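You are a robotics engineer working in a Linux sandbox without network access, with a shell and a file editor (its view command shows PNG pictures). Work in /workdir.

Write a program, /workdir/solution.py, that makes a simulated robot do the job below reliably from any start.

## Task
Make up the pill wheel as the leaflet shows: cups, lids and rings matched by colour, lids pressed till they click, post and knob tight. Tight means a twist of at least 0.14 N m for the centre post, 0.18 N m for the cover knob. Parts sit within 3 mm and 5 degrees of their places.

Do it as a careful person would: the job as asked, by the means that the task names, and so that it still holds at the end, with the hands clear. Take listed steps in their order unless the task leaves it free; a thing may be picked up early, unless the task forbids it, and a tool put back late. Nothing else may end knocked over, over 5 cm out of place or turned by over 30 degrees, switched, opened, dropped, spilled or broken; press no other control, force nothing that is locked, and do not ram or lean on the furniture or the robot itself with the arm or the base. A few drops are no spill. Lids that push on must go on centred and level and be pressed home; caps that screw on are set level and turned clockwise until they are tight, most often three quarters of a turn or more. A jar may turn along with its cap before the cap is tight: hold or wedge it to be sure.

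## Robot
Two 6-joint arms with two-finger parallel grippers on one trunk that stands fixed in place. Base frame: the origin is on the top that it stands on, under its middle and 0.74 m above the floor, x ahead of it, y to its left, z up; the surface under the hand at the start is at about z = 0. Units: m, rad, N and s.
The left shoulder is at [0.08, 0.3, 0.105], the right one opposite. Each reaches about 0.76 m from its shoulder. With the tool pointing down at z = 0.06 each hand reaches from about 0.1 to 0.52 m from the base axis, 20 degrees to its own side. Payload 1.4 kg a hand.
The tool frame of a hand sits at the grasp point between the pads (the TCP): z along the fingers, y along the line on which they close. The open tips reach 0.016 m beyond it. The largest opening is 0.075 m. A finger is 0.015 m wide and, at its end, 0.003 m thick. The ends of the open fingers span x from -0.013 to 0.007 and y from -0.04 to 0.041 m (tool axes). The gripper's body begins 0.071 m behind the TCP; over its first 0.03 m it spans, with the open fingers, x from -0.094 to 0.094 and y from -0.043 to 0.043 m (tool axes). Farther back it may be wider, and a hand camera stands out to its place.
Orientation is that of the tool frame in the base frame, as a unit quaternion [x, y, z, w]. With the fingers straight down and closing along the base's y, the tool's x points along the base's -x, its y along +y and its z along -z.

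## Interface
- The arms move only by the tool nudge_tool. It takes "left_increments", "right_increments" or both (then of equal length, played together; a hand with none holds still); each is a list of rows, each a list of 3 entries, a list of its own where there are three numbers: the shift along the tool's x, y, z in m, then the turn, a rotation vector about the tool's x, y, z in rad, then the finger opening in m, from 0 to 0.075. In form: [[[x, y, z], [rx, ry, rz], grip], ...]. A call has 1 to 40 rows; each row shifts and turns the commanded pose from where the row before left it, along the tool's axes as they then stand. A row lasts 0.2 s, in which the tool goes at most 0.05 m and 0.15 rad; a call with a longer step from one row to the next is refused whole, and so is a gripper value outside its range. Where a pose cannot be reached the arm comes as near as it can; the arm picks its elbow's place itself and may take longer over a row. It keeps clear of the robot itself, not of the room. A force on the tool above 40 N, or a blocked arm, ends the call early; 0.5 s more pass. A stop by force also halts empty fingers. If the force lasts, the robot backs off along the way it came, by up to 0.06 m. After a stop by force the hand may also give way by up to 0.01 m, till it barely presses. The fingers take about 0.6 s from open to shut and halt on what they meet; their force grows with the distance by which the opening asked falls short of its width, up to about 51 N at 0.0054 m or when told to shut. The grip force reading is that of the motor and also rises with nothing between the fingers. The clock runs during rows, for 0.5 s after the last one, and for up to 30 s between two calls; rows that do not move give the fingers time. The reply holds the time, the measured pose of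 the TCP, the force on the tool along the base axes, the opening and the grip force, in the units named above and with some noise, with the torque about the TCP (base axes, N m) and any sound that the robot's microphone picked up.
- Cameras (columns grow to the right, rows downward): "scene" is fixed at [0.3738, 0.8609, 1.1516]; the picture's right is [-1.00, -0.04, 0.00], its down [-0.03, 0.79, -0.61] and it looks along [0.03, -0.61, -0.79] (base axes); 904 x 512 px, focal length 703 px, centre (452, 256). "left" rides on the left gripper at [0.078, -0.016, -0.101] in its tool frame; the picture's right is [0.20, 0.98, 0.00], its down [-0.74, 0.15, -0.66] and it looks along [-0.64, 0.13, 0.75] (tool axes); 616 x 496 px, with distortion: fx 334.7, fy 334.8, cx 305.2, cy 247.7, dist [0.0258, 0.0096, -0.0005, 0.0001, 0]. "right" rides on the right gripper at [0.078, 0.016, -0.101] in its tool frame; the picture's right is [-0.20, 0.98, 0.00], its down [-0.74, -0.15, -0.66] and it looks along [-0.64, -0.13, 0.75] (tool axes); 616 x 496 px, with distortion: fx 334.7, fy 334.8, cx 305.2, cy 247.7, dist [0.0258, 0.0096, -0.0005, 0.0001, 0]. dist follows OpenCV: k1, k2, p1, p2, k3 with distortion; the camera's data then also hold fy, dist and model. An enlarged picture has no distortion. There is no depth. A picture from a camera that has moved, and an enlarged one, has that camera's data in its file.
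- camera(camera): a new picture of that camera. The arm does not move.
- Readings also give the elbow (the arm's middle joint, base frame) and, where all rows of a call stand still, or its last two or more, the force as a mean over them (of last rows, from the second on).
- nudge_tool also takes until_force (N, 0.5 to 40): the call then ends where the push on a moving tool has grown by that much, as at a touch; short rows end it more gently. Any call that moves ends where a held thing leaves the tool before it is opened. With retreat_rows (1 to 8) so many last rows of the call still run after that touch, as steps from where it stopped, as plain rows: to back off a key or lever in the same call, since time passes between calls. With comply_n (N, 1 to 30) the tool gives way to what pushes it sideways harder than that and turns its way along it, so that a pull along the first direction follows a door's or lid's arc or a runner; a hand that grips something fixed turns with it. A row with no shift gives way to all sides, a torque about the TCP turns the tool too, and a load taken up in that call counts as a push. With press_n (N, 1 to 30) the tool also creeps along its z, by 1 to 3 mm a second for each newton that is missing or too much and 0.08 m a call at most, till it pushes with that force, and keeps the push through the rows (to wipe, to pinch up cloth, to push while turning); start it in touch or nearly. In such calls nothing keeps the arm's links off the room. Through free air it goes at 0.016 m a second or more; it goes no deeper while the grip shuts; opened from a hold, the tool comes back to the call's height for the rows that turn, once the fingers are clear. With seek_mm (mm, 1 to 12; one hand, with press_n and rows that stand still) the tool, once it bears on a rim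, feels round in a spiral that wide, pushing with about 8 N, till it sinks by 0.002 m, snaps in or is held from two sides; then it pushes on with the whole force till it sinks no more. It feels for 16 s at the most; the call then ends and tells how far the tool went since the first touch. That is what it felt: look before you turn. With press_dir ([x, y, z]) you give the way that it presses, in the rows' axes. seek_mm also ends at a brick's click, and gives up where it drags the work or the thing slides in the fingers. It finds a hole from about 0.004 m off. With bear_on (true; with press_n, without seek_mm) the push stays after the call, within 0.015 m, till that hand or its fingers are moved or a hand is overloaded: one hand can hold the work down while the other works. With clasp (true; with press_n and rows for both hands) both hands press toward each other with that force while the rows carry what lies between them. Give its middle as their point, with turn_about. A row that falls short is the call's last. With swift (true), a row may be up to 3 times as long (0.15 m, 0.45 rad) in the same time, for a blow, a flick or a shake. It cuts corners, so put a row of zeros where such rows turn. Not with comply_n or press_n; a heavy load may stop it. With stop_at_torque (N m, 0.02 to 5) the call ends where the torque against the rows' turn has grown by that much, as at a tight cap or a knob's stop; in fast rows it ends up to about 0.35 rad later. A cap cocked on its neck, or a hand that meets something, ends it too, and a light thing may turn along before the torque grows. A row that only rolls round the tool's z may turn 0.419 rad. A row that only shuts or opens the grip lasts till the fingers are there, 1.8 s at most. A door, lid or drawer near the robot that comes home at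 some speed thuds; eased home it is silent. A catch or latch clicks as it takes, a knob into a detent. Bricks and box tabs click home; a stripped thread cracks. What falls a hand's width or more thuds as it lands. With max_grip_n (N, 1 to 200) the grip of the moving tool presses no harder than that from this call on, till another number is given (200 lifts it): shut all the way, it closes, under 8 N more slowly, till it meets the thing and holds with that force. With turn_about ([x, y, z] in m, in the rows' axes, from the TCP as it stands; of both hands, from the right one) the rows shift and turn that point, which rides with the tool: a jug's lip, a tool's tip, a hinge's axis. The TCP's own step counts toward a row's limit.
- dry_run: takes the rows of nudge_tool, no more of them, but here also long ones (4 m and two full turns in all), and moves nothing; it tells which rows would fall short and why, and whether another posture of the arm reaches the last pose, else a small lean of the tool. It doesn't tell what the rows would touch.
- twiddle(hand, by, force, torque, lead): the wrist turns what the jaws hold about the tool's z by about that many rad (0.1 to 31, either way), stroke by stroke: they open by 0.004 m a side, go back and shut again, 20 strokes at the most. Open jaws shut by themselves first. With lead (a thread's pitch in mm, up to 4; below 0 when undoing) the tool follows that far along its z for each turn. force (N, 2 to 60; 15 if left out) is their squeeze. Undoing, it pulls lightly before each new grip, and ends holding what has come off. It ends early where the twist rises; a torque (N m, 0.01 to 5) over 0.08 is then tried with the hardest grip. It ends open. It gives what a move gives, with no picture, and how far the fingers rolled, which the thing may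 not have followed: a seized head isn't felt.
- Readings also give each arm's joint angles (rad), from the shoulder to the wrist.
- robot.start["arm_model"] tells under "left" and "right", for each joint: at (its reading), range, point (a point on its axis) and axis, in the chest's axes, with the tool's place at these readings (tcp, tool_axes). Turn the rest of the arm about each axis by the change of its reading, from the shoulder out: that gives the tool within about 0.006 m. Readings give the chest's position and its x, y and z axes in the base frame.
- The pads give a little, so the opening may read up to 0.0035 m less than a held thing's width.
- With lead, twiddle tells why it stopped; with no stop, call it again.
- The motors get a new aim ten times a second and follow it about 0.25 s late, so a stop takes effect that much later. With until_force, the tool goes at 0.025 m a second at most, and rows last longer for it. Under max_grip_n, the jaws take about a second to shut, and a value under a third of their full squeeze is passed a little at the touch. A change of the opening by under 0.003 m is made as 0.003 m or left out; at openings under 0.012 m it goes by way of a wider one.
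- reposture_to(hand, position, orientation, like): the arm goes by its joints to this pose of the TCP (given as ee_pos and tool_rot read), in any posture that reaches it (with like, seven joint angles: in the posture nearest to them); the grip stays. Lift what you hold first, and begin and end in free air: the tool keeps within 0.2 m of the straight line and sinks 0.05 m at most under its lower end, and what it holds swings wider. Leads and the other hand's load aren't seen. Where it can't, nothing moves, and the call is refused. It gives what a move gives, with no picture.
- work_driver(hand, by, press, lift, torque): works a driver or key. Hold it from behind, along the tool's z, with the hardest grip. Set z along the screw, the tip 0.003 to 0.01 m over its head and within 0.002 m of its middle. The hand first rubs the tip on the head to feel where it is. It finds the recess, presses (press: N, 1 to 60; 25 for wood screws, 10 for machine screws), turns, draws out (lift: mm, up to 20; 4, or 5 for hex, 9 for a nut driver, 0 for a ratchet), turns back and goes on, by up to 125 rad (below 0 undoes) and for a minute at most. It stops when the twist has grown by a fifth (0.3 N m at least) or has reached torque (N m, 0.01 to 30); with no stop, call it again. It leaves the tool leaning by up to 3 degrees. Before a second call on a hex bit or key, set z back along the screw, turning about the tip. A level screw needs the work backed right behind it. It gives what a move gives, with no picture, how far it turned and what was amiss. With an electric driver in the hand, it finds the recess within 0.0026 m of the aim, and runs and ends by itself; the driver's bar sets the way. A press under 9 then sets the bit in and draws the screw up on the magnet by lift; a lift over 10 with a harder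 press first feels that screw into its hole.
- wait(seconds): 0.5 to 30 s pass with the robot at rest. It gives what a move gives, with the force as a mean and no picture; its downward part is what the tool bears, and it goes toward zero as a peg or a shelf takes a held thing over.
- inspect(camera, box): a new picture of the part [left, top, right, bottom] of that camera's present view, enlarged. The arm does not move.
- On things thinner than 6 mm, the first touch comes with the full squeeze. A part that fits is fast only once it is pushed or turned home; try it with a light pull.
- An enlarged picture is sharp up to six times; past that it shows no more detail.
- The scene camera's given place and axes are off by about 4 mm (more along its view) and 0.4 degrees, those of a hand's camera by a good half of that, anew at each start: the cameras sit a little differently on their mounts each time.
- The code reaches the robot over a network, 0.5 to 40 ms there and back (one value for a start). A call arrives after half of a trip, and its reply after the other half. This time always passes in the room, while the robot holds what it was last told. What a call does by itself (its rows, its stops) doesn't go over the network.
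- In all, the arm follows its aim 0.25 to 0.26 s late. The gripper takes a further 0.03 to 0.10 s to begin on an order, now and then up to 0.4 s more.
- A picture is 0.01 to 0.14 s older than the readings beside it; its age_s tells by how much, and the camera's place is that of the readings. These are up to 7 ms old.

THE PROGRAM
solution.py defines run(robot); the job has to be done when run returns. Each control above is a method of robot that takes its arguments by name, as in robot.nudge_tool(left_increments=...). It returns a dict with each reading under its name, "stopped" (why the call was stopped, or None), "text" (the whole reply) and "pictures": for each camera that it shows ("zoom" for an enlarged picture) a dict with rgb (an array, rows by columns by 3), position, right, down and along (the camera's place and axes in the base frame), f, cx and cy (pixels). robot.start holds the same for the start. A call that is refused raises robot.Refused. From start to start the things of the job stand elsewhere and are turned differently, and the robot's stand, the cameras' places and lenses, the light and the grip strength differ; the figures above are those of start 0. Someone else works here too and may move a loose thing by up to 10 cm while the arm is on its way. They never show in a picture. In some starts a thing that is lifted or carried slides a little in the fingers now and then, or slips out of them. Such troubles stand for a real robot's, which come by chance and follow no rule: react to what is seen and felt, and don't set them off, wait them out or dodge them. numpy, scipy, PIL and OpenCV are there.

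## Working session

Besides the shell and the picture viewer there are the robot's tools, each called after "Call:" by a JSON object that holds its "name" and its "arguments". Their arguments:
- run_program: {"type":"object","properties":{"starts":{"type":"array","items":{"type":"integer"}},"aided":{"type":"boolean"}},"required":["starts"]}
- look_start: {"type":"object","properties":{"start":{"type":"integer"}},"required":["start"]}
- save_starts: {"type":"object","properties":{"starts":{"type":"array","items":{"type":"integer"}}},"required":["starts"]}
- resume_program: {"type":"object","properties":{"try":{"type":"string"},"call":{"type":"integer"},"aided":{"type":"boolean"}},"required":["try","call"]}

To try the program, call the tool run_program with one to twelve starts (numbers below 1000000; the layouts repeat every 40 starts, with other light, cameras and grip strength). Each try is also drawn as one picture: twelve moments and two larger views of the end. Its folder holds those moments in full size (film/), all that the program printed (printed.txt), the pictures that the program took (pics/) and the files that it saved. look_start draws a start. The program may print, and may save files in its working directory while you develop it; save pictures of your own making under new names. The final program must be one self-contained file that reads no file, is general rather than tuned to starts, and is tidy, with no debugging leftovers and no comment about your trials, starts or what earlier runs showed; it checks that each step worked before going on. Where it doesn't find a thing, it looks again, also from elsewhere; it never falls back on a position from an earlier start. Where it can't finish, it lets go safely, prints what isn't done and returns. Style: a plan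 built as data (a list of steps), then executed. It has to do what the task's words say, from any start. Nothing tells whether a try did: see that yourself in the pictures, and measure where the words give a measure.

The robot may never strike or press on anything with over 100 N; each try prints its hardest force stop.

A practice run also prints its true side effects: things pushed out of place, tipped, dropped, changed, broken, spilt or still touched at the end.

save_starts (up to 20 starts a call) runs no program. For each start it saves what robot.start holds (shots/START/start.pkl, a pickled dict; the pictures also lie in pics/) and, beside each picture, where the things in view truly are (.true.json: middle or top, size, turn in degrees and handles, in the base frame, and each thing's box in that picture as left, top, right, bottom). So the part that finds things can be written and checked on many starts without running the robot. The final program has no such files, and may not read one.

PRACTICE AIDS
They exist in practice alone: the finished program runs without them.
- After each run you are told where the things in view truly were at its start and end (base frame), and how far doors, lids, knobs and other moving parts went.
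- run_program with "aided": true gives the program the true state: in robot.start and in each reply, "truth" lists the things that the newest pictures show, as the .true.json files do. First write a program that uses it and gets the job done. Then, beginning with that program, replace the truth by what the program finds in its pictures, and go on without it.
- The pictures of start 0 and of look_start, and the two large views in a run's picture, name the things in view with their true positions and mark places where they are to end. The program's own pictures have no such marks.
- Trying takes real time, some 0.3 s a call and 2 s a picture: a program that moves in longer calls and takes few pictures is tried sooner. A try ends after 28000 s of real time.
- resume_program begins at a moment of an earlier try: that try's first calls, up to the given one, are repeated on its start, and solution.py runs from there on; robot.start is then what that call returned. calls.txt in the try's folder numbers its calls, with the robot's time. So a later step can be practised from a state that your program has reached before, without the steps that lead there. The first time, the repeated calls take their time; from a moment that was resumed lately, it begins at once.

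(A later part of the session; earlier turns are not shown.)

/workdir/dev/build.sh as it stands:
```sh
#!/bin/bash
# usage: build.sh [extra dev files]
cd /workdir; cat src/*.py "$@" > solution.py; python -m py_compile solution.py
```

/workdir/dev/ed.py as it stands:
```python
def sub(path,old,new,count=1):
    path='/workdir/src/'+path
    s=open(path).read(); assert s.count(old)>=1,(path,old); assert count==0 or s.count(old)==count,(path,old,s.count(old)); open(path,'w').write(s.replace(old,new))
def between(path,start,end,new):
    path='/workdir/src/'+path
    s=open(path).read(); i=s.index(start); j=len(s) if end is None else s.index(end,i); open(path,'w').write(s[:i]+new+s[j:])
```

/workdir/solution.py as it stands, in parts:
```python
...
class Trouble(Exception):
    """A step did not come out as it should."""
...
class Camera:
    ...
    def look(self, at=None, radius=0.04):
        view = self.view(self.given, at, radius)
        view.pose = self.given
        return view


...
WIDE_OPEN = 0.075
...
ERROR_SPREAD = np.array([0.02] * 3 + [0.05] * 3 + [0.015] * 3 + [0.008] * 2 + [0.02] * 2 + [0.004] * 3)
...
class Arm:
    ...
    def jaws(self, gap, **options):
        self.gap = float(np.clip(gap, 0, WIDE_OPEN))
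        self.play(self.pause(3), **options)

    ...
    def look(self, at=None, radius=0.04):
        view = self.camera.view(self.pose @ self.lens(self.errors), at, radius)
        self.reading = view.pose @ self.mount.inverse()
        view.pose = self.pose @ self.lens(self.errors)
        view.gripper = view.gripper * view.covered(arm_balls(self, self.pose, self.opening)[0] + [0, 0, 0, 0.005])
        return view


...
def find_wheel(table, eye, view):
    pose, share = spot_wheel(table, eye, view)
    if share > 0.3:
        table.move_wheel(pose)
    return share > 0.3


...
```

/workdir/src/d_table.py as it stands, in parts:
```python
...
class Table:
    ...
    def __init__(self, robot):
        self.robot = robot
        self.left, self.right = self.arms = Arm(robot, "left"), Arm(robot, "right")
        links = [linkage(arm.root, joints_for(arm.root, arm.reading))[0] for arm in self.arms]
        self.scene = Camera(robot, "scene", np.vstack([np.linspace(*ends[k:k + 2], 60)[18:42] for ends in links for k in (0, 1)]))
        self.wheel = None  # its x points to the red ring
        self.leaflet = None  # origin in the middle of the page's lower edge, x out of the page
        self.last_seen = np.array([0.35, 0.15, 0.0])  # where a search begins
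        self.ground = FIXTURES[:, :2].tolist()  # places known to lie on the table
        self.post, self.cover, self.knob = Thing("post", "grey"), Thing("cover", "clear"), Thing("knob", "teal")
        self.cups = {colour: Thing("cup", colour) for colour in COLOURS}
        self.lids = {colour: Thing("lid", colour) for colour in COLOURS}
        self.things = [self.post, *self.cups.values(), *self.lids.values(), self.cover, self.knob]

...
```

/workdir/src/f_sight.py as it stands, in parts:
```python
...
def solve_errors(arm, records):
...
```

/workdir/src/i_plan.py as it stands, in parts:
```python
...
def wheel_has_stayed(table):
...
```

```bash
cd /workdir && sed -n '/^def calibrate/,/^def lookouts/p' src/f_sight.py && sed -n 1,62p src/i_plan.py
```

```text
def calibrate(table, arm, centres):
    """Looks at the landmarks round one of the centres from several sides, and returns what the readings are off by."""
    postures = [(0.1, 0, 0), (0.1, 0, -0.8), (0.15, 0, -1.6), (0.15, 0.45, -1.5), (0.65, 0, 0), (0.15, -0.45, 1.5),
                (0.15, 0, 1.6), (0.1, 0, 0.8), (0.35, 0.3, 0.3), (0.35, -0.3, -0.3)]
    records, scatter = [], 1.0
    arm.jaws(WIDE_OPEN)
    offsets = []
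    for posture in postures:
        pose = next(filter(None, (vantage(table, arm, centre, *posture) for centre in centres)), None)
        if pose is None:
            continue
        travel(table, arm, pose)
        view = arm.look()
        offset = mount_offset(arm, view)
        if offset is not None:
            offsets.append(arm.mount_shift - offset)
            arm.mount_shift = np.median(offsets, axis=0)
        found = sightings(view, table)
        if found:
            records.append((arm.reading, *(np.array(column) for column in zip(*found))))
            scatter = solve_errors(arm, records)
    if len(records) < 3 or scatter > 0.003 or not offsets:
        raise Trouble(f"the {arm.side} arm could not be calibrated")
    return arm.errors


def lookouts(table, place, distances):
# ---------------------------------------------------------------- the plan

def sight_wheel(table):
    """Finds the wheel with the scene camera, swinging the left arm out of its way; tells whether that worked."""
    arm = table.left
    for pose in (tucked(arm, ASIDE), berth(table, arm), tucked(arm, AHEAD)):
        travel(table, arm, pose)
        if find_wheel(table, table.scene, table.scene.look()):
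            return True
    return False


def look_round(table, _):
    """Draws the arms in, away from the wall, swings them out of the picture, and finds what stands on the table."""
    find_leaflet(table, table.scene.look())
    for arm in table.arms:
        swing, _, *posture = to_polar(arm.root, arm.pose)
        arm.move(from_polar(arm.root, [swing, TUCKED, *posture]), 0.03)
        go(table, arm, tucked(arm, ASIDE))
    view = table.scene.look()
    find_leaflet(table, view)
    if sight_wheel(table):
        level_scene(table)
        view.pose = table.scene.given
        find_leaflet(table, view)
    survey(table, table.scene)
    park(table, table.left)


def wheel_has_stayed(table):
    before = table.wheel
    if not sight_wheel(table):
        table.lose_wheel()
    elif span(table.wheel.p, before.p) < 0.008:
        table.move_wheel(before)
    return table.wheel is before


def calibrate_arm(table, arm):
    """The result counts only if the wheel, the chief landmark, has not been moved meanwhile."""
    survey(table, table.scene)
    places = sorted((thing.middle for thing in landmarks(table)), key=lambda place: span(place, arm.root))
    if not places:
        raise Trouble(f"the {arm.side} arm has nothing to be calibrated on")
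    middle = np.median(places, axis=0) if table.wheel is None else table.wheel.p
    try:
        errors = calibrate(table, arm, [middle] if arm is table.left else np.linspace(np.median(places[:6], axis=0), middle, 4))
    finally:
        arm.errors = np.zeros(len(ERROR_SPREAD))
        steady = table.wheel is None or wheel_has_stayed(table)
    if not steady:
        raise Trouble("the wheel has been moved")
    arm.errors, arm.calibrated = errors, True


def find_all(table, _):
    if not search(table, lambda: table.wheel is not None and not table.missing(), table.last_seen):
        raise Trouble("not found: " + ", ".join(map(str, table.missing() or ["the wheel"])))


def free_hand(table, arm):
    """Sets down what the hand still holds, opens it and lifts it."""
```

```bash
cd /workdir && python - <<'E'
import sys
sys.path.insert(0,'dev')
from ed import *
sub('f_sight.py','''            scatter = solve_errors(arm, records)
''','''            scatter = solve_errors(arm, records)
        if np.linalg.norm(arm.errors / ERROR_SPREAD) > 16:
            raise Trouble("the landmarks do not agree")
''')
sub('f_sight.py','''    records, scatter = [], 1.0
    arm.jaws(WIDE_OPEN)
    offsets = []
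''','''    records, offsets, scatter = [], [], 1.0
    arm.jaws(WIDE_OPEN)
''')
sub('d_table.py','''        self.leaflet = None  # origin''','''        self.wheel_in_scene = False  # whether the scene camera can see it
        self.leaflet = None  # origin''')
sub('i_plan.py','''        if find_wheel(table, table.scene, table.scene.look()):
            return True
    return False
''','''        table.wheel_in_scene = find_wheel(table, table.scene, table.scene.look())
        if table.wheel_in_scene:
            return True
    return False
''')
sub('i_plan.py','''steady = table.wheel is None or wheel_has_stayed(table)''','''steady = not table.wheel_in_scene or wheel_has_stayed(table)''')
E
dev/build.sh && cp -r src old/src_066 && wc -l solution.py && grep -n "open(\|pickle\|truth\|TRUTH" solution.py; awk 'length>135' solution.py | wc -l
```

```text
1888 solution.py
4
```

Call:
{"name": "run_program", "arguments": {"starts": [5040,5043,5045,5047,5050,5053,5054,5055,5056,5059,5068,5079]}}

```text
start 5040: the program ran to its end; ended at 1721 s after 1506 calls; force stops 0; side effects: none; picture: runs/066_start5040/film.png
truly, at the start (base frame, m): pill wheel base middle [0.361, 0.046, 0.013], turned -134.0 degrees; red pill cup middle [0.532, 0.105, 0.014], turned -10.0 degrees; orange pill cup middle [0.333, 0.292, 0.014], turned -5.0 degrees; yellow pill cup middle [0.605, 0.163, 0.014], turned 164.0 degrees; green pill cup middle [0.633, 0.308, 0.014], turned 148.0 degrees; blue pill cup middle [0.474, 0.235, 0.014], turned -65.0 degrees; purple pill cup middle [0.585, 0.255, 0.014], turned 137.0 degrees; pink pill cup middle [0.457, 0.307, 0.014], turned -65.0 degrees; clear cover middle [0.72, 0.077, 0.029], turned -127.0 degrees; red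 cup lid middle [0.125, -0.125, 0.006], turned 78.0 degrees; orange cup lid middle [0.232, -0.157, 0.006], turned -112.0 degrees; yellow cup lid middle [0.215, -0.062, 0.006], turned -154.0 degrees; green cup lid middle [0.179, -0.199, 0.006], turned 177.0 degrees; blue cup lid middle [0.001, -0.113, 0.006], turned -1.0 degrees; purple cup lid middle [0.145, -0.01, 0.006], turned -43.0 degrees; pink cup lid middle [0.27, -0.096, 0.006], turned -39.0 degrees
truly, at the end (base frame, m): pill wheel base middle [0.361, 0.046, 0.013], turned -134.0 degrees; red pill cup middle [0.532, 0.105, 0.014], turned -10.0 degrees; orange pill cup middle [0.333, 0.292, 0.014], turned -5.0 degrees; yellow pill cup middle [0.605, 0.163, 0.014], turned 164.0 degrees; green pill cup middle [0.633, 0.308, 0.014], turned 148.0 degrees; blue pill cup middle [0.474, 0.235, 0.014], turned -65.0 degrees; purple pill cup middle [0.585, 0.255, 0.014], turned 137.0 degrees; pink pill cup middle [0.457, 0.307, 0.014], turned -65.0 degrees; clear cover middle [0.72, 0.077, 0.029], turned -127.0 degrees; red cup lid middle [0.125, -0.125, 0.006], turned 78.0 degrees; orange cup lid middle [0.232, -0.157, 0.006], turned -112.0 degrees; yellow cup lid middle [0.215, -0.062, 0.006], turned -154.0 degrees; green cup lid middle [0.179, -0.199, 0.006], turned 177.0 degrees; blue cup lid middle [0.001, -0.113, 0.006], turned -1.0 degrees; purple cup lid middle [0.145, -0.01, 0.006], turned -43.0 degrees; pink cup lid middle [0.27, -0.096, 0.006], turned -39.0 degrees
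find the parts: not found: blue lid
find the parts: not found: blue lid
find the parts: not found: blue lid
find the parts: not found: blue lid
find the parts: not found: blue lid
find the parts: not found: blue lid
Not done: find the parts

start 5043: the program ran to its end; ended at 1800 s after 1425 calls; force stops 0; side effects: none; picture: runs/066_start5043/film.png
truly, at the start (base frame, m): pill wheel base middle [0.292, 0.056, 0.013], turned -139.0 degrees; red pill cup middle [0.436, 0.129, 0.014], turned -83.0 degrees; orange pill cup middle [0.308, 0.28, 0.014], turned 64.0 degrees; yellow pill cup middle [0.57, 0.329, 0.014], turned -124.0 degrees; green pill cup middle [0.408, 0.303, 0.014], turned 63.0 degrees; blue pill cup middle [0.367, 0.2, 0.014], turned -16.0 degrees; purple pill cup middle [0.491, 0.232, 0.014], turned -29.0 degrees; pink pill cup middle [0.499, 0.305, 0.014], turned 51.0 degrees; clear cover middle [0.64, 0.148, 0.029], turned -161.0 degrees; red cup lid middle [-0.042, -0.098, 0.006], turned 83.0 degrees; orange cup lid middle [0.192, -0.171, 0.006], turned -180.0 degrees; yellow cup lid middle [0.064, -0.086, 0.006], turned 157.0 degrees; green cup lid middle [0.0, -0.178, 0.006], turned -153.0 degrees; blue cup lid middle [-0.036, -0.266, 0.006], turned 112.0 degrees; purple cup lid middle [0.139, -0.202, 0.006], turned 136.0 degrees; pink cup lid middle [0.119, -0.034, 0.006], turned 143.0 degrees
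truly, at the end (base frame, m): pill wheel base middle [0.292, 0.055, 0.013], turned -147.0 degrees; red pill cup middle [0.261, 0.103, 0.028], turned -43.0 degrees; orange pill cup middle [0.31, 0.11, 0.028], turned 45.0 degrees; yellow pill cup middle [0.346, 0.075, 0.028], turned 118.0 degrees; green pill cup middle [0.342, 0.025, 0.028], turned 25.0 degrees; blue pill cup middle [0.3, -0.003, 0.028], turned -46.0 degrees; purple pill cup middle [0.252, 0.013, 0.028], turned -68.0 degrees; pink pill cup middle [0.235, 0.06, 0.028], turned -29.0 degrees; clear cover middle [0.292, 0.054, 0.045], turned 110.0 degrees; red cup lid middle [0.261, 0.103, 0.042], turned 43.0 degrees; orange cup lid middle [0.31, 0.11, 0.042], turned -39.0 degrees; yellow cup lid middle [0.346, 0.075, 0.042], turned 130.0 degrees; green cup lid middle [0.342, 0.025, 0.042], turned 129.0 degrees; blue cup lid middle [0.3, -0.003, 0.042], turned 92.0 degrees; purple cup lid middle [0.252, 0.013, 0.042], turned -154.0 degrees; pink cup lid middle [0.235, 0.06, 0.042], turned 144.0 degrees
set the post on: the post is not where it was
set the blue lid on: the right arm falls short
The pill wheel is made up.

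start 5045: the program ran to its end; ended at 1629 s after 1247 calls; force stops 0; side effects: none; picture: runs/066_start5045/film.png
truly, at the start (base frame, m): pill wheel base middle [0.398, 0.157, 0.013], turned -129.0 degrees; red pill cup middle [0.568, 0.22, 0.014], turned 27.0 degrees; orange pill cup middle [0.551, 0.323, 0.014], turned 124.0 degrees; yellow pill cup middle [0.738, 0.309, 0.014], turned 126.0 degrees; green pill cup middle [0.695, 0.433, 0.014], turned 67.0 degrees; blue pill cup middle [0.329, 0.309, 0.014], turned -168.0 degrees; purple pill cup middle [0.642, 0.313, 0.014], turned 37.0 degrees; pink pill cup middle [0.455, 0.417, 0.014], turned -166.0 degrees; clear cover middle [0.777, 0.13, 0.029], turned 10.0 degrees; red cup lid middle [0.239, -0.095, 0.006], turned -5.0 degrees; orange cup lid middle [0.326, -0.103, 0.006], turned -126.0 degrees; yellow cup lid middle [0.323, 0.026, 0.006], turned -143.0 degrees; green cup lid middle [0.127, -0.179, 0.006], turned 7.0 degrees; blue cup lid middle [0.102, -0.02, 0.006], turned -154.0 degrees; purple cup lid middle [0.198, 0.01, 0.006], turned 88.0 degrees; pink cup lid middle [0.297, -0.03, 0.006], turned -39.0 degrees
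truly, at the end (base frame, m): pill wheel base middle [0.4, 0.159, 0.013], turned -133.0 degrees; red pill cup middle [0.359, 0.198, 0.028], turned 85.0 degrees; orange pill cup middle [0.405, 0.216, 0.028], turned 12.0 degrees; yellow pill cup middle [0.449, 0.19, 0.028], turned 137.0 degrees; green pill cup middle [0.456, 0.141, 0.028], turned 36.0 degrees; blue pill cup middle [0.421, 0.104, 0.028], turned 161.0 degrees; purple pill cup middle [0.371, 0.108, 0.028], turned 7.0 degrees; pink pill cup middle [0.343, 0.151, 0.028], turned -176.0 degrees; clear cover middle [0.4, 0.158, 0.045], turned -61.0 degrees; red cup lid middle [0.359, 0.198, 0.042], turned 84.0 degrees; orange cup lid middle [0.405, 0.216, 0.042], turned -167.0 degrees; yellow cup lid middle [0.449, 0.19, 0.042], turned -144.0 degrees; green cup lid middle [0.456, 0.141, 0.042], turned 16.0 degrees; blue cup lid middle [0.421, 0.104, 0.042], turned 155.0 degrees; purple cup lid middle [0.371, 0.108, 0.042], turned 118.0 degrees; pink cup lid middle [0.343, 0.151, 0.042], turned -41.0 degrees
The pill wheel is made up.

start 5047: the program ran to its end; ended at 1805 s after 1339 calls; force stops 0; side effects: none; picture: runs/066_start5047/film.png
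truly, at the start (base frame, m): pill wheel base middle [0.41, 0.154, 0.013], turned -140.0 degrees; red pill cup middle [0.621, 0.115, 0.014], turned -140.0 degrees; orange pill cup middle [0.59, 0.211, 0.014], turned -31.0 degrees; yellow pill cup middle [0.699, 0.331, 0.014], turned 1.0 degrees; green pill cup middle [0.648, 0.371, 0.014], turned -101.0 degrees; blue pill cup middle [0.348, 0.39, 0.014], turned 97.0 degrees; purple pill cup middle [0.499, 0.282, 0.014], turned -74.0 degrees; pink pill cup middle [0.572, 0.405, 0.014], turned 101.0 degrees; clear cover middle [0.759, 0.179, 0.029], turned 31.0 degrees; orange cup lid middle [0.261, -0.079, 0.006], turned -105.0 degrees; green cup lid middle [0.27, -0.17, 0.006], turned -162.0 degrees; blue cup lid middle [0.162, -0.152, 0.006], turned 12.0 degrees; purple cup lid middle [0.243, 0.06, 0.006], turned -127.0 degrees; pink cup lid middle [0.348, -0.104, 0.006], turned 99.0 degrees; centre post middle [0.462, -0.037, 0.013], turned 109.0 degrees; cover knob middle [0.409, -0.132, 0.009], turned 173.0 degrees
truly, at the end (base frame, m): pill wheel base middle [0.426, 0.158, 0.013], turned -155.0 degrees; red pill cup middle [0.402, 0.21, 0.028], turned -116.0 degrees; orange pill cup middle [0.451, 0.209, 0.028], turned -27.0 degrees; yellow pill cup middle [0.483, 0.169, 0.028], turned -24.0 degrees; green pill cup middle [0.471, 0.121, 0.028], turned -96.0 degrees; purple pill cup middle [0.38, 0.122, 0.028], turned -110.0 degrees; pink pill cup middle [0.37, 0.171, 0.028], turned -4.0 degrees; clear cover middle [0.426, 0.157, 0.045], turned -10.0 degrees; red cup lid middle [0.402, 0.21, 0.042], turned -152.0 degrees; orange cup lid middle [0.451, 0.209, 0.042], turned -61.0 degrees; yellow cup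 lid middle [0.483, 0.169, 0.042], turned -109.0 degrees; green cup lid middle [0.471, 0.121, 0.042], turned -39.0 degrees; blue cup lid middle [0.426, 0.1, 0.042], turned -63.0 degrees; purple cup lid middle [0.38, 0.122, 0.042], turned -113.0 degrees; pink cup lid middle [0.37, 0.171, 0.042], turned 55.0 degrees; centre post middle [0.426, 0.158, 0.048], turned 124.0 degrees
The pill wheel is made up.

start 5050: the program ran to its end; ended at 1391 s after 1109 calls; force stops 0; side effects: none; picture: runs/066_start5050/film.png
truly, at the start (base frame, m): pill wheel base middle [0.263, 0.285, 0.013], turned 85.0 degrees; red pill cup middle [0.387, 0.478, 0.014], turned 25.0 degrees; orange pill cup middle [0.109, 0.423, 0.014], turned -39.0 degrees; yellow pill cup middle [0.306, 0.591, 0.014], turned -106.0 degrees; green pill cup middle [0.351, 0.69, 0.014], turned 120.0 degrees; blue pill cup middle [0.208, 0.467, 0.014], turned 24.0 degrees; purple pill cup middle [0.368, 0.546, 0.014], turned -98.0 degrees; pink pill cup middle [0.191, 0.571, 0.014], turned -71.0 degrees; clear cover middle [0.565, 0.52, 0.029], turned 16.0 degrees; orange cup lid middle [0.329, 0.049, 0.006], turned -43.0 degrees; yellow cup lid middle [0.289, 0.133, 0.006], turned -97.0 degrees; green cup lid middle [0.32, -0.045, 0.006], turned -142.0 degrees; blue cup lid middle [0.148, -0.017, 0.006], turned 179.0 degrees; purple cup lid middle [0.222, 0.103, 0.006], turned -101.0 degrees; pink cup lid middle [0.353, 0.114, 0.006], turned -110.0 degrees; centre post middle [0.443, 0.248, 0.013], turned -41.0 degrees
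truly, at the end (base frame, m): pill wheel base middle [0.263, 0.284, 0.013], turned 88.0 degrees; red pill cup middle [0.322, 0.282, 0.028], turned -8.0 degrees; yellow pill cup middle [0.25, 0.228, 0.028], turned -175.0 degrees; green pill cup middle [0.211, 0.26, 0.028], turned -68.0 degrees; blue pill cup middle [0.212, 0.311, 0.028], turned -55.0 degrees; purple pill cup middle [0.253, 0.34, 0.028], turned -116.0 degrees; pink pill cup middle [0.301, 0.328, 0.028], turned -121.0 degrees; clear cover middle [0.264, 0.283, 0.045], turned -12.0 degrees; red cup lid middle [0.322, 0.282, 0.042], turned -58.0 degrees; orange cup lid middle [0.299, 0.238, 0.042], turned -23.0 degrees; yellow cup lid middle [0.25, 0.228, 0.042], turned -86.0 degrees; green cup lid middle [0.211, 0.26, 0.042], turned -82.0 degrees; blue cup lid middle [0.212, 0.311, 0.042], turned -59.0 degrees; purple cup lid middle [0.253, 0.34, 0.042], turned -39.0 degrees; pink cup lid middle [0.301, 0.328, 0.042], turned -68.0 degrees; centre post middle [0.263, 0.284, 0.048], turned 120.0 degrees
put the pink cup in its ring: the pink cup is not where it was
The pill wheel is made up.

start 5053: the program ran to its end; ended at 1501 s after 1176 calls; force stops 0; side effects: none; picture: runs/066_start5053/film.png
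truly, at the start (base frame, m): pill wheel base middle [0.351, 0.221, 0.013], turned 45.0 degrees; red pill cup middle [0.482, 0.122, 0.014], turned -146.0 degrees; orange pill cup middle [0.549, 0.227, 0.014], turned -77.0 degrees; yellow pill cup middle [0.612, 0.344, 0.014], turned 177.0 degrees; green pill cup middle [0.632, 0.487, 0.014], turned 72.0 degrees; blue pill cup middle [0.421, 0.355, 0.014], turned -176.0 degrees; purple pill cup middle [0.513, 0.326, 0.014], turned -40.0 degrees; pink pill cup middle [0.502, 0.509, 0.014], turned -36.0 degrees; clear cover middle [0.754, 0.163, 0.029], turned -117.0 degrees; red cup lid middle [0.137, -0.054, 0.006], turned 115.0 degrees; orange cup lid middle [0.239, -0.025, 0.006], turned -168.0 degrees; yellow cup lid middle [0.261, 0.062, 0.006], turned 19.0 degrees; green cup lid middle [0.183, -0.117, 0.006], turned -104.0 degrees; blue cup lid middle [0.187, -0.242, 0.006], turned -13.0 degrees; purple cup lid middle [0.127, 0.141, 0.006], turned 64.0 degrees; pink cup lid middle [0.381, -0.016, 0.006], turned -148.0 degrees
truly, at the end (base frame, m): pill wheel base middle [0.27, 0.249, 0.013], turned 47.0 degrees; red pill cup middle [0.313, 0.209, 0.028], turned -104.0 degrees; yellow pill cup middle [0.223, 0.217, 0.028], turned 129.0 degrees; green pill cup middle [0.215, 0.266, 0.028], turned 115.0 degrees; blue pill cup middle [0.25, 0.303, 0.028], turned -175.0 degrees; purple pill cup middle [0.3, 0.299, 0.028], turned -27.0 degrees; pink pill cup middle [0.328, 0.257, 0.028], turned 16.0 degrees; clear cover middle [0.271, 0.249, 0.045], turned -86.0 degrees; red cup lid middle [0.313, 0.209, 0.042], turned 168.0 degrees; orange cup lid middle [0.266, 0.191, 0.042], turned -125.0 degrees; yellow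 cup lid middle [0.223, 0.217, 0.042], turned 32.0 degrees; green cup lid middle [0.215, 0.266, 0.042], turned 18.0 degrees; blue cup lid middle [0.25, 0.303, 0.042], turned 148.0 degrees; purple cup lid middle [0.3, 0.299, 0.042], turned 157.0 degrees; pink cup lid middle [0.328, 0.257, 0.042], turned -115.0 degrees; centre post middle [0.27, 0.249, 0.048], turned 71.0 degrees
calibrate the left arm: the wheel has been moved
The pill wheel is made up.

start 5054: the program ran to its end; ended at 1550 s after 1254 calls; force stops 0; side effects: none; picture: runs/066_start5054/film.png
truly, at the start (base frame, m): pill wheel base middle [0.414, 0.09, 0.013], turned -50.0 degrees; red pill cup middle [0.526, 0.224, 0.014], turned 179.0 degrees; orange pill cup middle [0.368, 0.362, 0.014], turned 5.0 degrees; yellow pill cup middle [0.511, 0.334, 0.014], turned -29.0 degrees; green pill cup middle [0.61, 0.371, 0.014], turned 59.0 degrees; blue pill cup middle [0.231, 0.307, 0.014], turned 60.0 degrees; purple pill cup middle [0.444, 0.308, 0.014], turned -49.0 degrees; pink pill cup middle [0.43, 0.463, 0.014], turned 30.0 degrees; clear cover middle [0.694, 0.158, 0.029], turned 152.0 degrees; red cup lid middle [0.048, 0.103, 0.006], turned 18.0 degrees; orange cup lid middle [0.218, -0.097, 0.006], turned 38.0 degrees; yellow cup lid middle [0.226, 0.059, 0.006], turned -121.0 degrees; green cup lid middle [0.126, -0.039, 0.006], turned -35.0 degrees; blue cup lid middle [0.025, -0.164, 0.006], turned 80.0 degrees; purple cup lid middle [0.149, 0.156, 0.006], turned -167.0 degrees; pink cup lid middle [0.315, -0.04, 0.006], turned -130.0 degrees
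truly, at the end (base frame, m): pill wheel base middle [0.421, 0.088, 0.013], turned -68.0 degrees; red pill cup middle [0.368, 0.066, 0.028], turned 180.0 degrees; orange pill cup middle [0.371, 0.116, 0.028], turned -46.0 degrees; yellow pill cup middle [0.413, 0.145, 0.028], turned -9.0 degrees; green pill cup middle [0.461, 0.13, 0.028], turned 9.0 degrees; blue pill cup middle [0.48, 0.083, 0.028], turned -58.0 degrees; purple pill cup middle [0.455, 0.04, 0.028], turned -167.0 degrees; pink pill cup middle [0.405, 0.032, 0.028], turned -19.0 degrees; clear cover middle [0.422, 0.088, 0.045], turned -68.0 degrees; red cup lid middle [0.368, 0.066, 0.042], turned -32.0 degrees; orange cup lid middle [0.371, 0.116, 0.042], turned 87.0 degrees; yellow cup lid middle [0.413, 0.145, 0.042], turned -81.0 degrees; green cup lid middle [0.461, 0.13, 0.042], turned 16.0 degrees; blue cup lid middle [0.48, 0.083, 0.042], turned -48.0 degrees; purple cup lid middle [0.455, 0.04, 0.042], turned 104.0 degrees; pink cup lid middle [0.405, 0.032, 0.042], turned -170.0 degrees
set the post on: the post has slid in the fingers
set the post on: the post has slid in the fingers
The pill wheel is made up.

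start 5055: the program ran to its end; ended at 891 s after 760 calls; force stops 0; side effects: none; picture: runs/066_start5055/film.png
truly, at the start (base frame, m): pill wheel base middle [0.438, 0.114, 0.013], turned -134.0 degrees; red pill cup middle [0.567, 0.234, 0.014], turned 163.0 degrees; orange pill cup middle [0.61, 0.343, 0.014], turned -35.0 degrees; yellow pill cup middle [0.707, 0.373, 0.014], turned -60.0 degrees; green pill cup middle [0.49, 0.486, 0.014], turned 99.0 degrees; blue pill cup middle [0.367, 0.316, 0.014], turned 127.0 degrees; purple pill cup middle [0.642, 0.279, 0.014], turned 7.0 degrees; pink pill cup middle [0.491, 0.313, 0.014], turned -100.0 degrees; clear cover middle [0.784, 0.178, 0.029], turned -1.0 degrees; red cup lid middle [0.133, 0.001, 0.006], turned -124.0 degrees; orange cup lid middle [0.239, -0.141, 0.006], turned -82.0 degrees; yellow cup lid middle [0.287, 0.008, 0.006], turned -138.0 degrees; green cup lid middle [0.177, -0.055, 0.006], turned 134.0 degrees; blue cup lid middle [0.126, -0.172, 0.006], turned 80.0 degrees; purple cup lid middle [0.144, 0.132, 0.006], turned 65.0 degrees; pink cup lid middle [0.339, -0.02, 0.006], turned -138.0 degrees
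truly, at the end (base frame, m): pill wheel base middle [0.503, 0.082, 0.013], turned -170.0 degrees; red pill cup middle [0.567, 0.234, 0.014], turned 163.0 degrees; orange pill cup middle [0.61, 0.343, 0.014], turned -35.0 degrees; yellow pill cup middle [0.707, 0.373, 0.014], turned -60.0 degrees; green pill cup middle [0.49, 0.486, 0.014], turned 99.0 degrees; blue pill cup middle [0.36, 0.324, 0.014], turned 127.0 degrees; purple pill cup middle [0.642, 0.279, 0.014], turned 7.0 degrees; pink pill cup middle [0.491, 0.313, 0.014], turned -100.0 degrees; clear cover middle [0.784, 0.178, 0.029], turned -1.0 degrees; red cup lid middle [0.133, 0.001, 0.006], turned -124.0 degrees; orange cup lid middle [0.239, -0.141, 0.006], turned -82.0 degrees; yellow cup lid middle [0.287, 0.008, 0.006], turned -138.0 degrees; green cup lid middle [0.177, -0.055, 0.006], turned 134.0 degrees; blue cup lid middle [0.126, -0.172, 0.006], turned 80.0 degrees; purple cup lid middle [0.144, 0.132, 0.006], turned 65.0 degrees; pink cup lid middle [0.339, -0.02, 0.006], turned -138.0 degrees
calibrate the left arm: the landmarks do not agree
put the blue cup in its ring: the hand cannot reach the place for the blue cup
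put the blue cup in its ring: the hand cannot reach the place for the blue cup
put the blue cup in its ring: the hand cannot reach the place for the blue cup
put the blue cup in its ring: the hand cannot reach the place for the blue cup
put the blue cup in its ring: the hand cannot reach the place for the blue cup
put the blue cup in its ring: the hand cannot reach the place for the blue cup
Not done: put the blue cup in its ring, put the pink cup in its ring, put the green cup in its ring, put the red cup in its ring, put the orange cup in its ring, put the purple cup in its ring, put the yellow cup in its ring, set the purple lid on, press the purple lid home, set the red lid on, press the red lid home, set the yellow lid on, press the yellow lid home, set the green lid on, press the green lid home, set the pink lid on, press the pink lid home, set the orange lid on, press the orange lid home, set the blue lid on, press the blue lid home, put the cover on, set the knob on, screw the knob tight

start 5056: the program ran to its end; ended at 1340 s after 1064 calls; force stops 0; side effects: none; picture: runs/066_start5056/film.png
truly, at the start (base frame, m): pill wheel base middle [0.302, 0.26, 0.013], turned -89.0 degrees; red pill cup middle [0.223, 0.398, 0.014], turned -94.0 degrees; orange pill cup middle [0.163, 0.493, 0.014], turned -148.0 degrees; yellow pill cup middle [0.377, 0.57, 0.014], turned 132.0 degrees; green pill cup middle [0.208, 0.666, 0.014], turned -156.0 degrees; blue pill cup middle [0.366, 0.42, 0.014], turned 4.0 degrees; purple pill cup middle [0.307, 0.416, 0.014], turned 26.0 degrees; pink pill cup middle [0.309, 0.481, 0.014], turned -123.0 degrees; clear cover middle [0.542, 0.507, 0.029], turned -173.0 degrees; red cup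 lid middle [0.199, 0.07, 0.006], turned 100.0 degrees; orange cup lid middle [0.472, -0.048, 0.006], turned -32.0 degrees; yellow cup lid middle [0.254, 0.115, 0.006], turned 1.0 degrees; green cup lid middle [0.386, -0.007, 0.006], turned 14.0 degrees; blue cup lid middle [0.302, -0.188, 0.006], turned 177.0 degrees; purple cup lid middle [0.266, 0.005, 0.006], turned 113.0 degrees; pink cup lid middle [0.391, 0.08, 0.006], turned 53.0 degrees
truly, at the end (base frame, m): pill wheel base middle [0.303, 0.262, 0.013], turned -92.0 degrees; red pill cup middle [0.246, 0.264, 0.028], turned -145.0 degrees; orange pill cup middle [0.269, 0.309, 0.028], turned 163.0 degrees; yellow pill cup middle [0.319, 0.318, 0.028], turned 72.0 degrees; green pill cup middle [0.357, 0.285, 0.028], turned 133.0 degrees; blue pill cup middle [0.355, 0.235, 0.028], turned -25.0 degrees; purple pill cup middle [0.315, 0.205, 0.028], turned -4.0 degrees; pink pill cup middle [0.266, 0.218, 0.028], turned 177.0 degrees; clear cover middle [0.303, 0.261, 0.045], turned 160.0 degrees; red cup lid middle [0.246, 0.264, 0.042], turned 151.0 degrees; orange cup lid middle [0.269, 0.309, 0.042], turned -12.0 degrees; yellow cup lid middle [0.319, 0.318, 0.042], turned 52.0 degrees; green cup lid middle [0.357, 0.285, 0.042], turned 54.0 degrees; blue cup lid middle [0.355, 0.235, 0.042], turned -114.0 degrees; purple cup lid middle [0.315, 0.205, 0.042], turned 143.0 degrees; pink cup lid middle [0.266, 0.218, 0.042], turned 62.0 degrees
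The pill wheel is made up.

start 5059: the program ran to its end; ended at 1379 s after 1127 calls; force stops 0; side effects: none; picture: runs/066_start5059/film.png
truly, at the start (base frame, m): pill wheel base middle [0.303, 0.246, 0.013], turned -95.0 degrees; red pill cup middle [0.172, 0.398, 0.014], turned -35.0 degrees; yellow pill cup middle [0.309, 0.648, 0.014], turned -8.0 degrees; green pill cup middle [0.106, 0.525, 0.014], turned 161.0 degrees; blue pill cup middle [0.305, 0.403, 0.014], turned 9.0 degrees; purple pill cup middle [0.366, 0.443, 0.014], turned 30.0 degrees; pink pill cup middle [0.262, 0.485, 0.014], turned -33.0 degrees; clear cover middle [0.537, 0.501, 0.029], turned -40.0 degrees; red cup lid middle [0.091, -0.045, 0.006], turned -64.0 degrees; orange cup lid middle [0.207, -0.056, 0.006], turned -98.0 degrees; yellow cup lid middle [0.118, 0.224, 0.006], turned 49.0 degrees; green cup lid middle [0.308, -0.017, 0.006], turned -62.0 degrees; blue cup lid middle [0.074, -0.126, 0.006], turned 31.0 degrees; purple cup lid middle [0.1, 0.129, 0.006], turned -13.0 degrees; pink cup lid middle [0.216, 0.085, 0.006], turned -47.0 degrees; centre post middle [0.387, 0.089, 0.013], turned -158.0 degrees
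truly, at the end (base frame, m): pill wheel base middle [0.302, 0.245, 0.013], turned -97.0 degrees; red pill cup middle [0.245, 0.252, 0.028], turned -114.0 degrees; orange pill cup middle [0.272, 0.294, 0.028], turned -104.0 degrees; yellow pill cup middle [0.322, 0.299, 0.028], turned -39.0 degrees; green pill cup middle [0.357, 0.263, 0.028], turned 73.0 degrees; blue pill cup middle [0.35, 0.213, 0.028], turned -20.0 degrees; purple pill cup middle [0.308, 0.187, 0.028], turned -11.0 degrees; pink pill cup middle [0.26, 0.204, 0.028], turned -114.0 degrees; clear cover middle [0.302, 0.244, 0.045], turned -101.0 degrees; red cup lid middle [0.245, 0.252, 0.042], turned -73.0 degrees; orange cup lid middle [0.272, 0.294, 0.042], turned -29.0 degrees; yellow cup lid middle [0.322, 0.299, 0.042], turned 22.0 degrees; green cup lid middle [0.357, 0.263, 0.042], turned -42.0 degrees; blue cup lid middle [0.35, 0.213, 0.042], turned 42.0 degrees; purple cup lid middle [0.308, 0.187, 0.042], turned 27.0 degrees; pink cup lid middle [0.26, 0.204, 0.042], turned -28.0 degrees
The pill wheel is made up.

start 5068: the program ran to its end; ended at 1708 s after 1239 calls; force stops 0; side effects: none; picture: runs/066_start5068/film.png
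truly, at the start (base frame, m): pill wheel base middle [0.334, 0.147, 0.013], turned -88.0 degrees; red pill cup middle [0.378, 0.312, 0.014], turned -95.0 degrees; orange pill cup middle [0.298, 0.359, 0.014], turned -29.0 degrees; yellow pill cup middle [0.329, 0.439, 0.014], turned -161.0 degrees; green pill cup middle [0.254, 0.597, 0.014], turned -166.0 degrees; purple pill cup middle [0.433, 0.381, 0.014], turned -87.0 degrees; pink pill cup middle [0.418, 0.468, 0.014], turned 128.0 degrees; clear cover middle [0.571, 0.278, 0.029], turned 166.0 degrees; red cup lid middle [0.361, -0.186, 0.006], turned -77.0 degrees; orange cup lid middle [0.406, -0.116, 0.006], turned 7.0 degrees; yellow cup lid middle [0.282, -0.012, 0.006], turned -110.0 degrees; green cup lid middle [0.404, -0.326, 0.006], turned -55.0 degrees; blue cup lid middle [0.301, -0.28, 0.006], turned -35.0 degrees; purple cup lid middle [0.203, -0.008, 0.006], turned -63.0 degrees; pink cup lid middle [0.299, -0.081, 0.006], turned -71.0 degrees; centre post middle [0.483, -0.053, 0.034], turned 18.0 degrees
truly, at the end (base frame, m): pill wheel base middle [0.336, 0.146, 0.013], turned -91.0 degrees; red pill cup middle [0.278, 0.147, 0.028], turned -117.0 degrees; orange pill cup middle [0.301, 0.192, 0.028], turned -87.0 degrees; yellow pill cup middle [0.35, 0.202, 0.028], turned 150.0 degrees; green pill cup middle [0.388, 0.17, 0.028], turned 115.0 degrees; blue pill cup middle [0.387, 0.119, 0.028], turned 149.0 degrees; purple pill cup middle [0.347, 0.088, 0.028], turned -135.0 degrees; pink pill cup middle [0.299, 0.101, 0.028], turned 63.0 degrees; clear cover middle [0.335, 0.146, 0.045], turned -177.0 degrees; red cup lid middle [0.278, 0.147, 0.042], turned 15.0 degrees; orange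 cup lid middle [0.301, 0.192, 0.042], turned -48.0 degrees; yellow cup lid middle [0.35, 0.202, 0.042], turned -77.0 degrees; green cup lid middle [0.388, 0.17, 0.042], turned -4.0 degrees; blue cup lid middle [0.387, 0.119, 0.042], turned 55.0 degrees; purple cup lid middle [0.347, 0.088, 0.042], turned -31.0 degrees; pink cup lid middle [0.299, 0.101, 0.042], turned -80.0 degrees
set the orange lid on: the fingers missed the orange lid
The pill wheel is made up.

start 5079: the program ran to its end; ended at 1830 s after 1358 calls; force stops 0; side effects: none; picture: runs/066_start5079/film.png
truly, at the start (base frame, m): pill wheel base middle [0.336, 0.09, 0.013], turned -135.0 degrees; red pill cup middle [0.531, 0.057, 0.014], turned -46.0 degrees; orange pill cup middle [0.489, 0.178, 0.014], turned -32.0 degrees; yellow pill cup middle [0.692, 0.209, 0.014], turned 25.0 degrees; green pill cup middle [0.587, 0.344, 0.014], turned -35.0 degrees; blue pill cup middle [0.282, 0.247, 0.014], turned 103.0 degrees; purple pill cup middle [0.465, 0.247, 0.014], turned 169.0 degrees; pink pill cup middle [0.411, 0.369, 0.014], turned -86.0 degrees; clear cover middle [0.751, 0.045, 0.029], turned -43.0 degrees; red cup lid middle [0.072, -0.099, 0.006], turned 124.0 degrees; orange cup lid middle [0.218, -0.197, 0.006], turned -73.0 degrees; green cup lid middle [0.147, -0.238, 0.006], turned -91.0 degrees; blue cup lid middle [0.016, -0.152, 0.006], turned 151.0 degrees; purple cup lid middle [0.161, 0.043, 0.006], turned 156.0 degrees; pink cup lid middle [0.258, -0.09, 0.006], turned 111.0 degrees; centre post middle [0.395, -0.106, 0.013], turned -26.0 degrees
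truly, at the end (base frame, m): pill wheel base middle [0.343, 0.089, 0.013], turned -150.0 degrees; red pill cup middle [0.314, 0.139, 0.028], turned 9.0 degrees; orange pill cup middle [0.364, 0.143, 0.028], turned -100.0 degrees; yellow pill cup middle [0.398, 0.107, 0.028], turned 0.0 degrees; green pill cup middle [0.391, 0.057, 0.028], turned -85.0 degrees; blue pill cup middle [0.348, 0.031, 0.028], turned 60.0 degrees; purple pill cup middle [0.301, 0.049, 0.028], turned 122.0 degrees; pink pill cup middle [0.286, 0.097, 0.028], turned -114.0 degrees; clear cover middle [0.343, 0.09, 0.045], turned -130.0 degrees; red cup lid middle [0.314, 0.139, 0.042], turned -174.0 degrees; orange cup lid middle [0.364, 0.143, 0.042], turned 0.0 degrees; yellow cup lid middle [0.398, 0.107, 0.042], turned 10.0 degrees; green cup lid middle [0.391, 0.057, 0.042], turned -79.0 degrees; blue cup lid middle [0.348, 0.031, 0.042], turned 104.0 degrees; purple cup lid middle [0.301, 0.049, 0.042], turned 169.0 degrees; pink cup lid middle [0.286, 0.097, 0.042], turned 92.0 degrees
The pill wheel is made up.
```

```bash
cd /workdir && ls && ls runs | tail -30 && wc -l src/*.py && ls runs/066_start5040 runs/066_start5040/pics | head -80
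```

```text
__pycache__
dev
old
pics
runs
shots
solution.py
src
start0
view
063_start5028
063_start5030
063_start5031
063_start5032
063_start5034
063_start5035
063_start5037
063_start5038
064_start5023
064_start5027
064_start5028
064_start5030
064_start5031
064_start5034
065_start2013
065_start3217
065_start5023
065_start5034
066_start5040
066_start5043
066_start5045
066_start5047
066_start5050
066_start5053
066_start5054
066_start5055
066_start5056
066_start5059
066_start5068
066_start5079
  112 src/a_head.py
  292 src/b_view.py
  216 src/c_arm.py
  286 src/d_table.py
  212 src/e_survey.py
  193 src/f_sight.py
  239 src/g_hands.py
  205 src/h_fit.py
  133 src/i_plan.py
 1888 total
runs/066_start5040:
calls.txt
film
film.png
pics
printed.txt
solution.py

runs/066_start5040/pics:
000_left.json
000_left.png
000_right.json
000_right.png
000_scene.json
000_scene.png
001_scene.json
001_scene.png
010_scene.json
010_scene.png
015_scene.json
015_scene.png
016_zoom.json
016_zoom.png
017_zoom.json
017_zoom.png
018_scene.json
018_scene.png
019_zoom.json
019_zoom.png
020_zoom.json
020_zoom.png
022_zoom.json
022_zoom.png
024_zoom.json
024_zoom.png
026_zoom.json
026_zoom.png
028_zoom.json
028_zoom.png
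029_zoom.json
029_zoom.png
030_zoom.json
030_zoom.png
031_zoom.json
031_zoom.png
032_zoom.json
032_zoom.png
033_zoom.json
033_zoom.png
034_zoom.json
034_zoom.png
035_zoom.json
035_zoom.png
036_zoom.json
036_zoom.png
037_zoom.json
037_zoom.png
038_zoom.json
038_zoom.png
039_zoom.json
039_zoom.png
040_zoom.json
040_zoom.png
041_zoom.json
041_zoom.png
042_zoom.json
042_zoom.png
043_zoom.json
043_zoom.png
047_scene.json
047_scene.png
048_zoom.json
048_zoom.png
049_zoom.json
049_zoom.png
051_zoom.json
051_zoom.png
052_zoom.json
052_zoom.png
053_zoom.json
```

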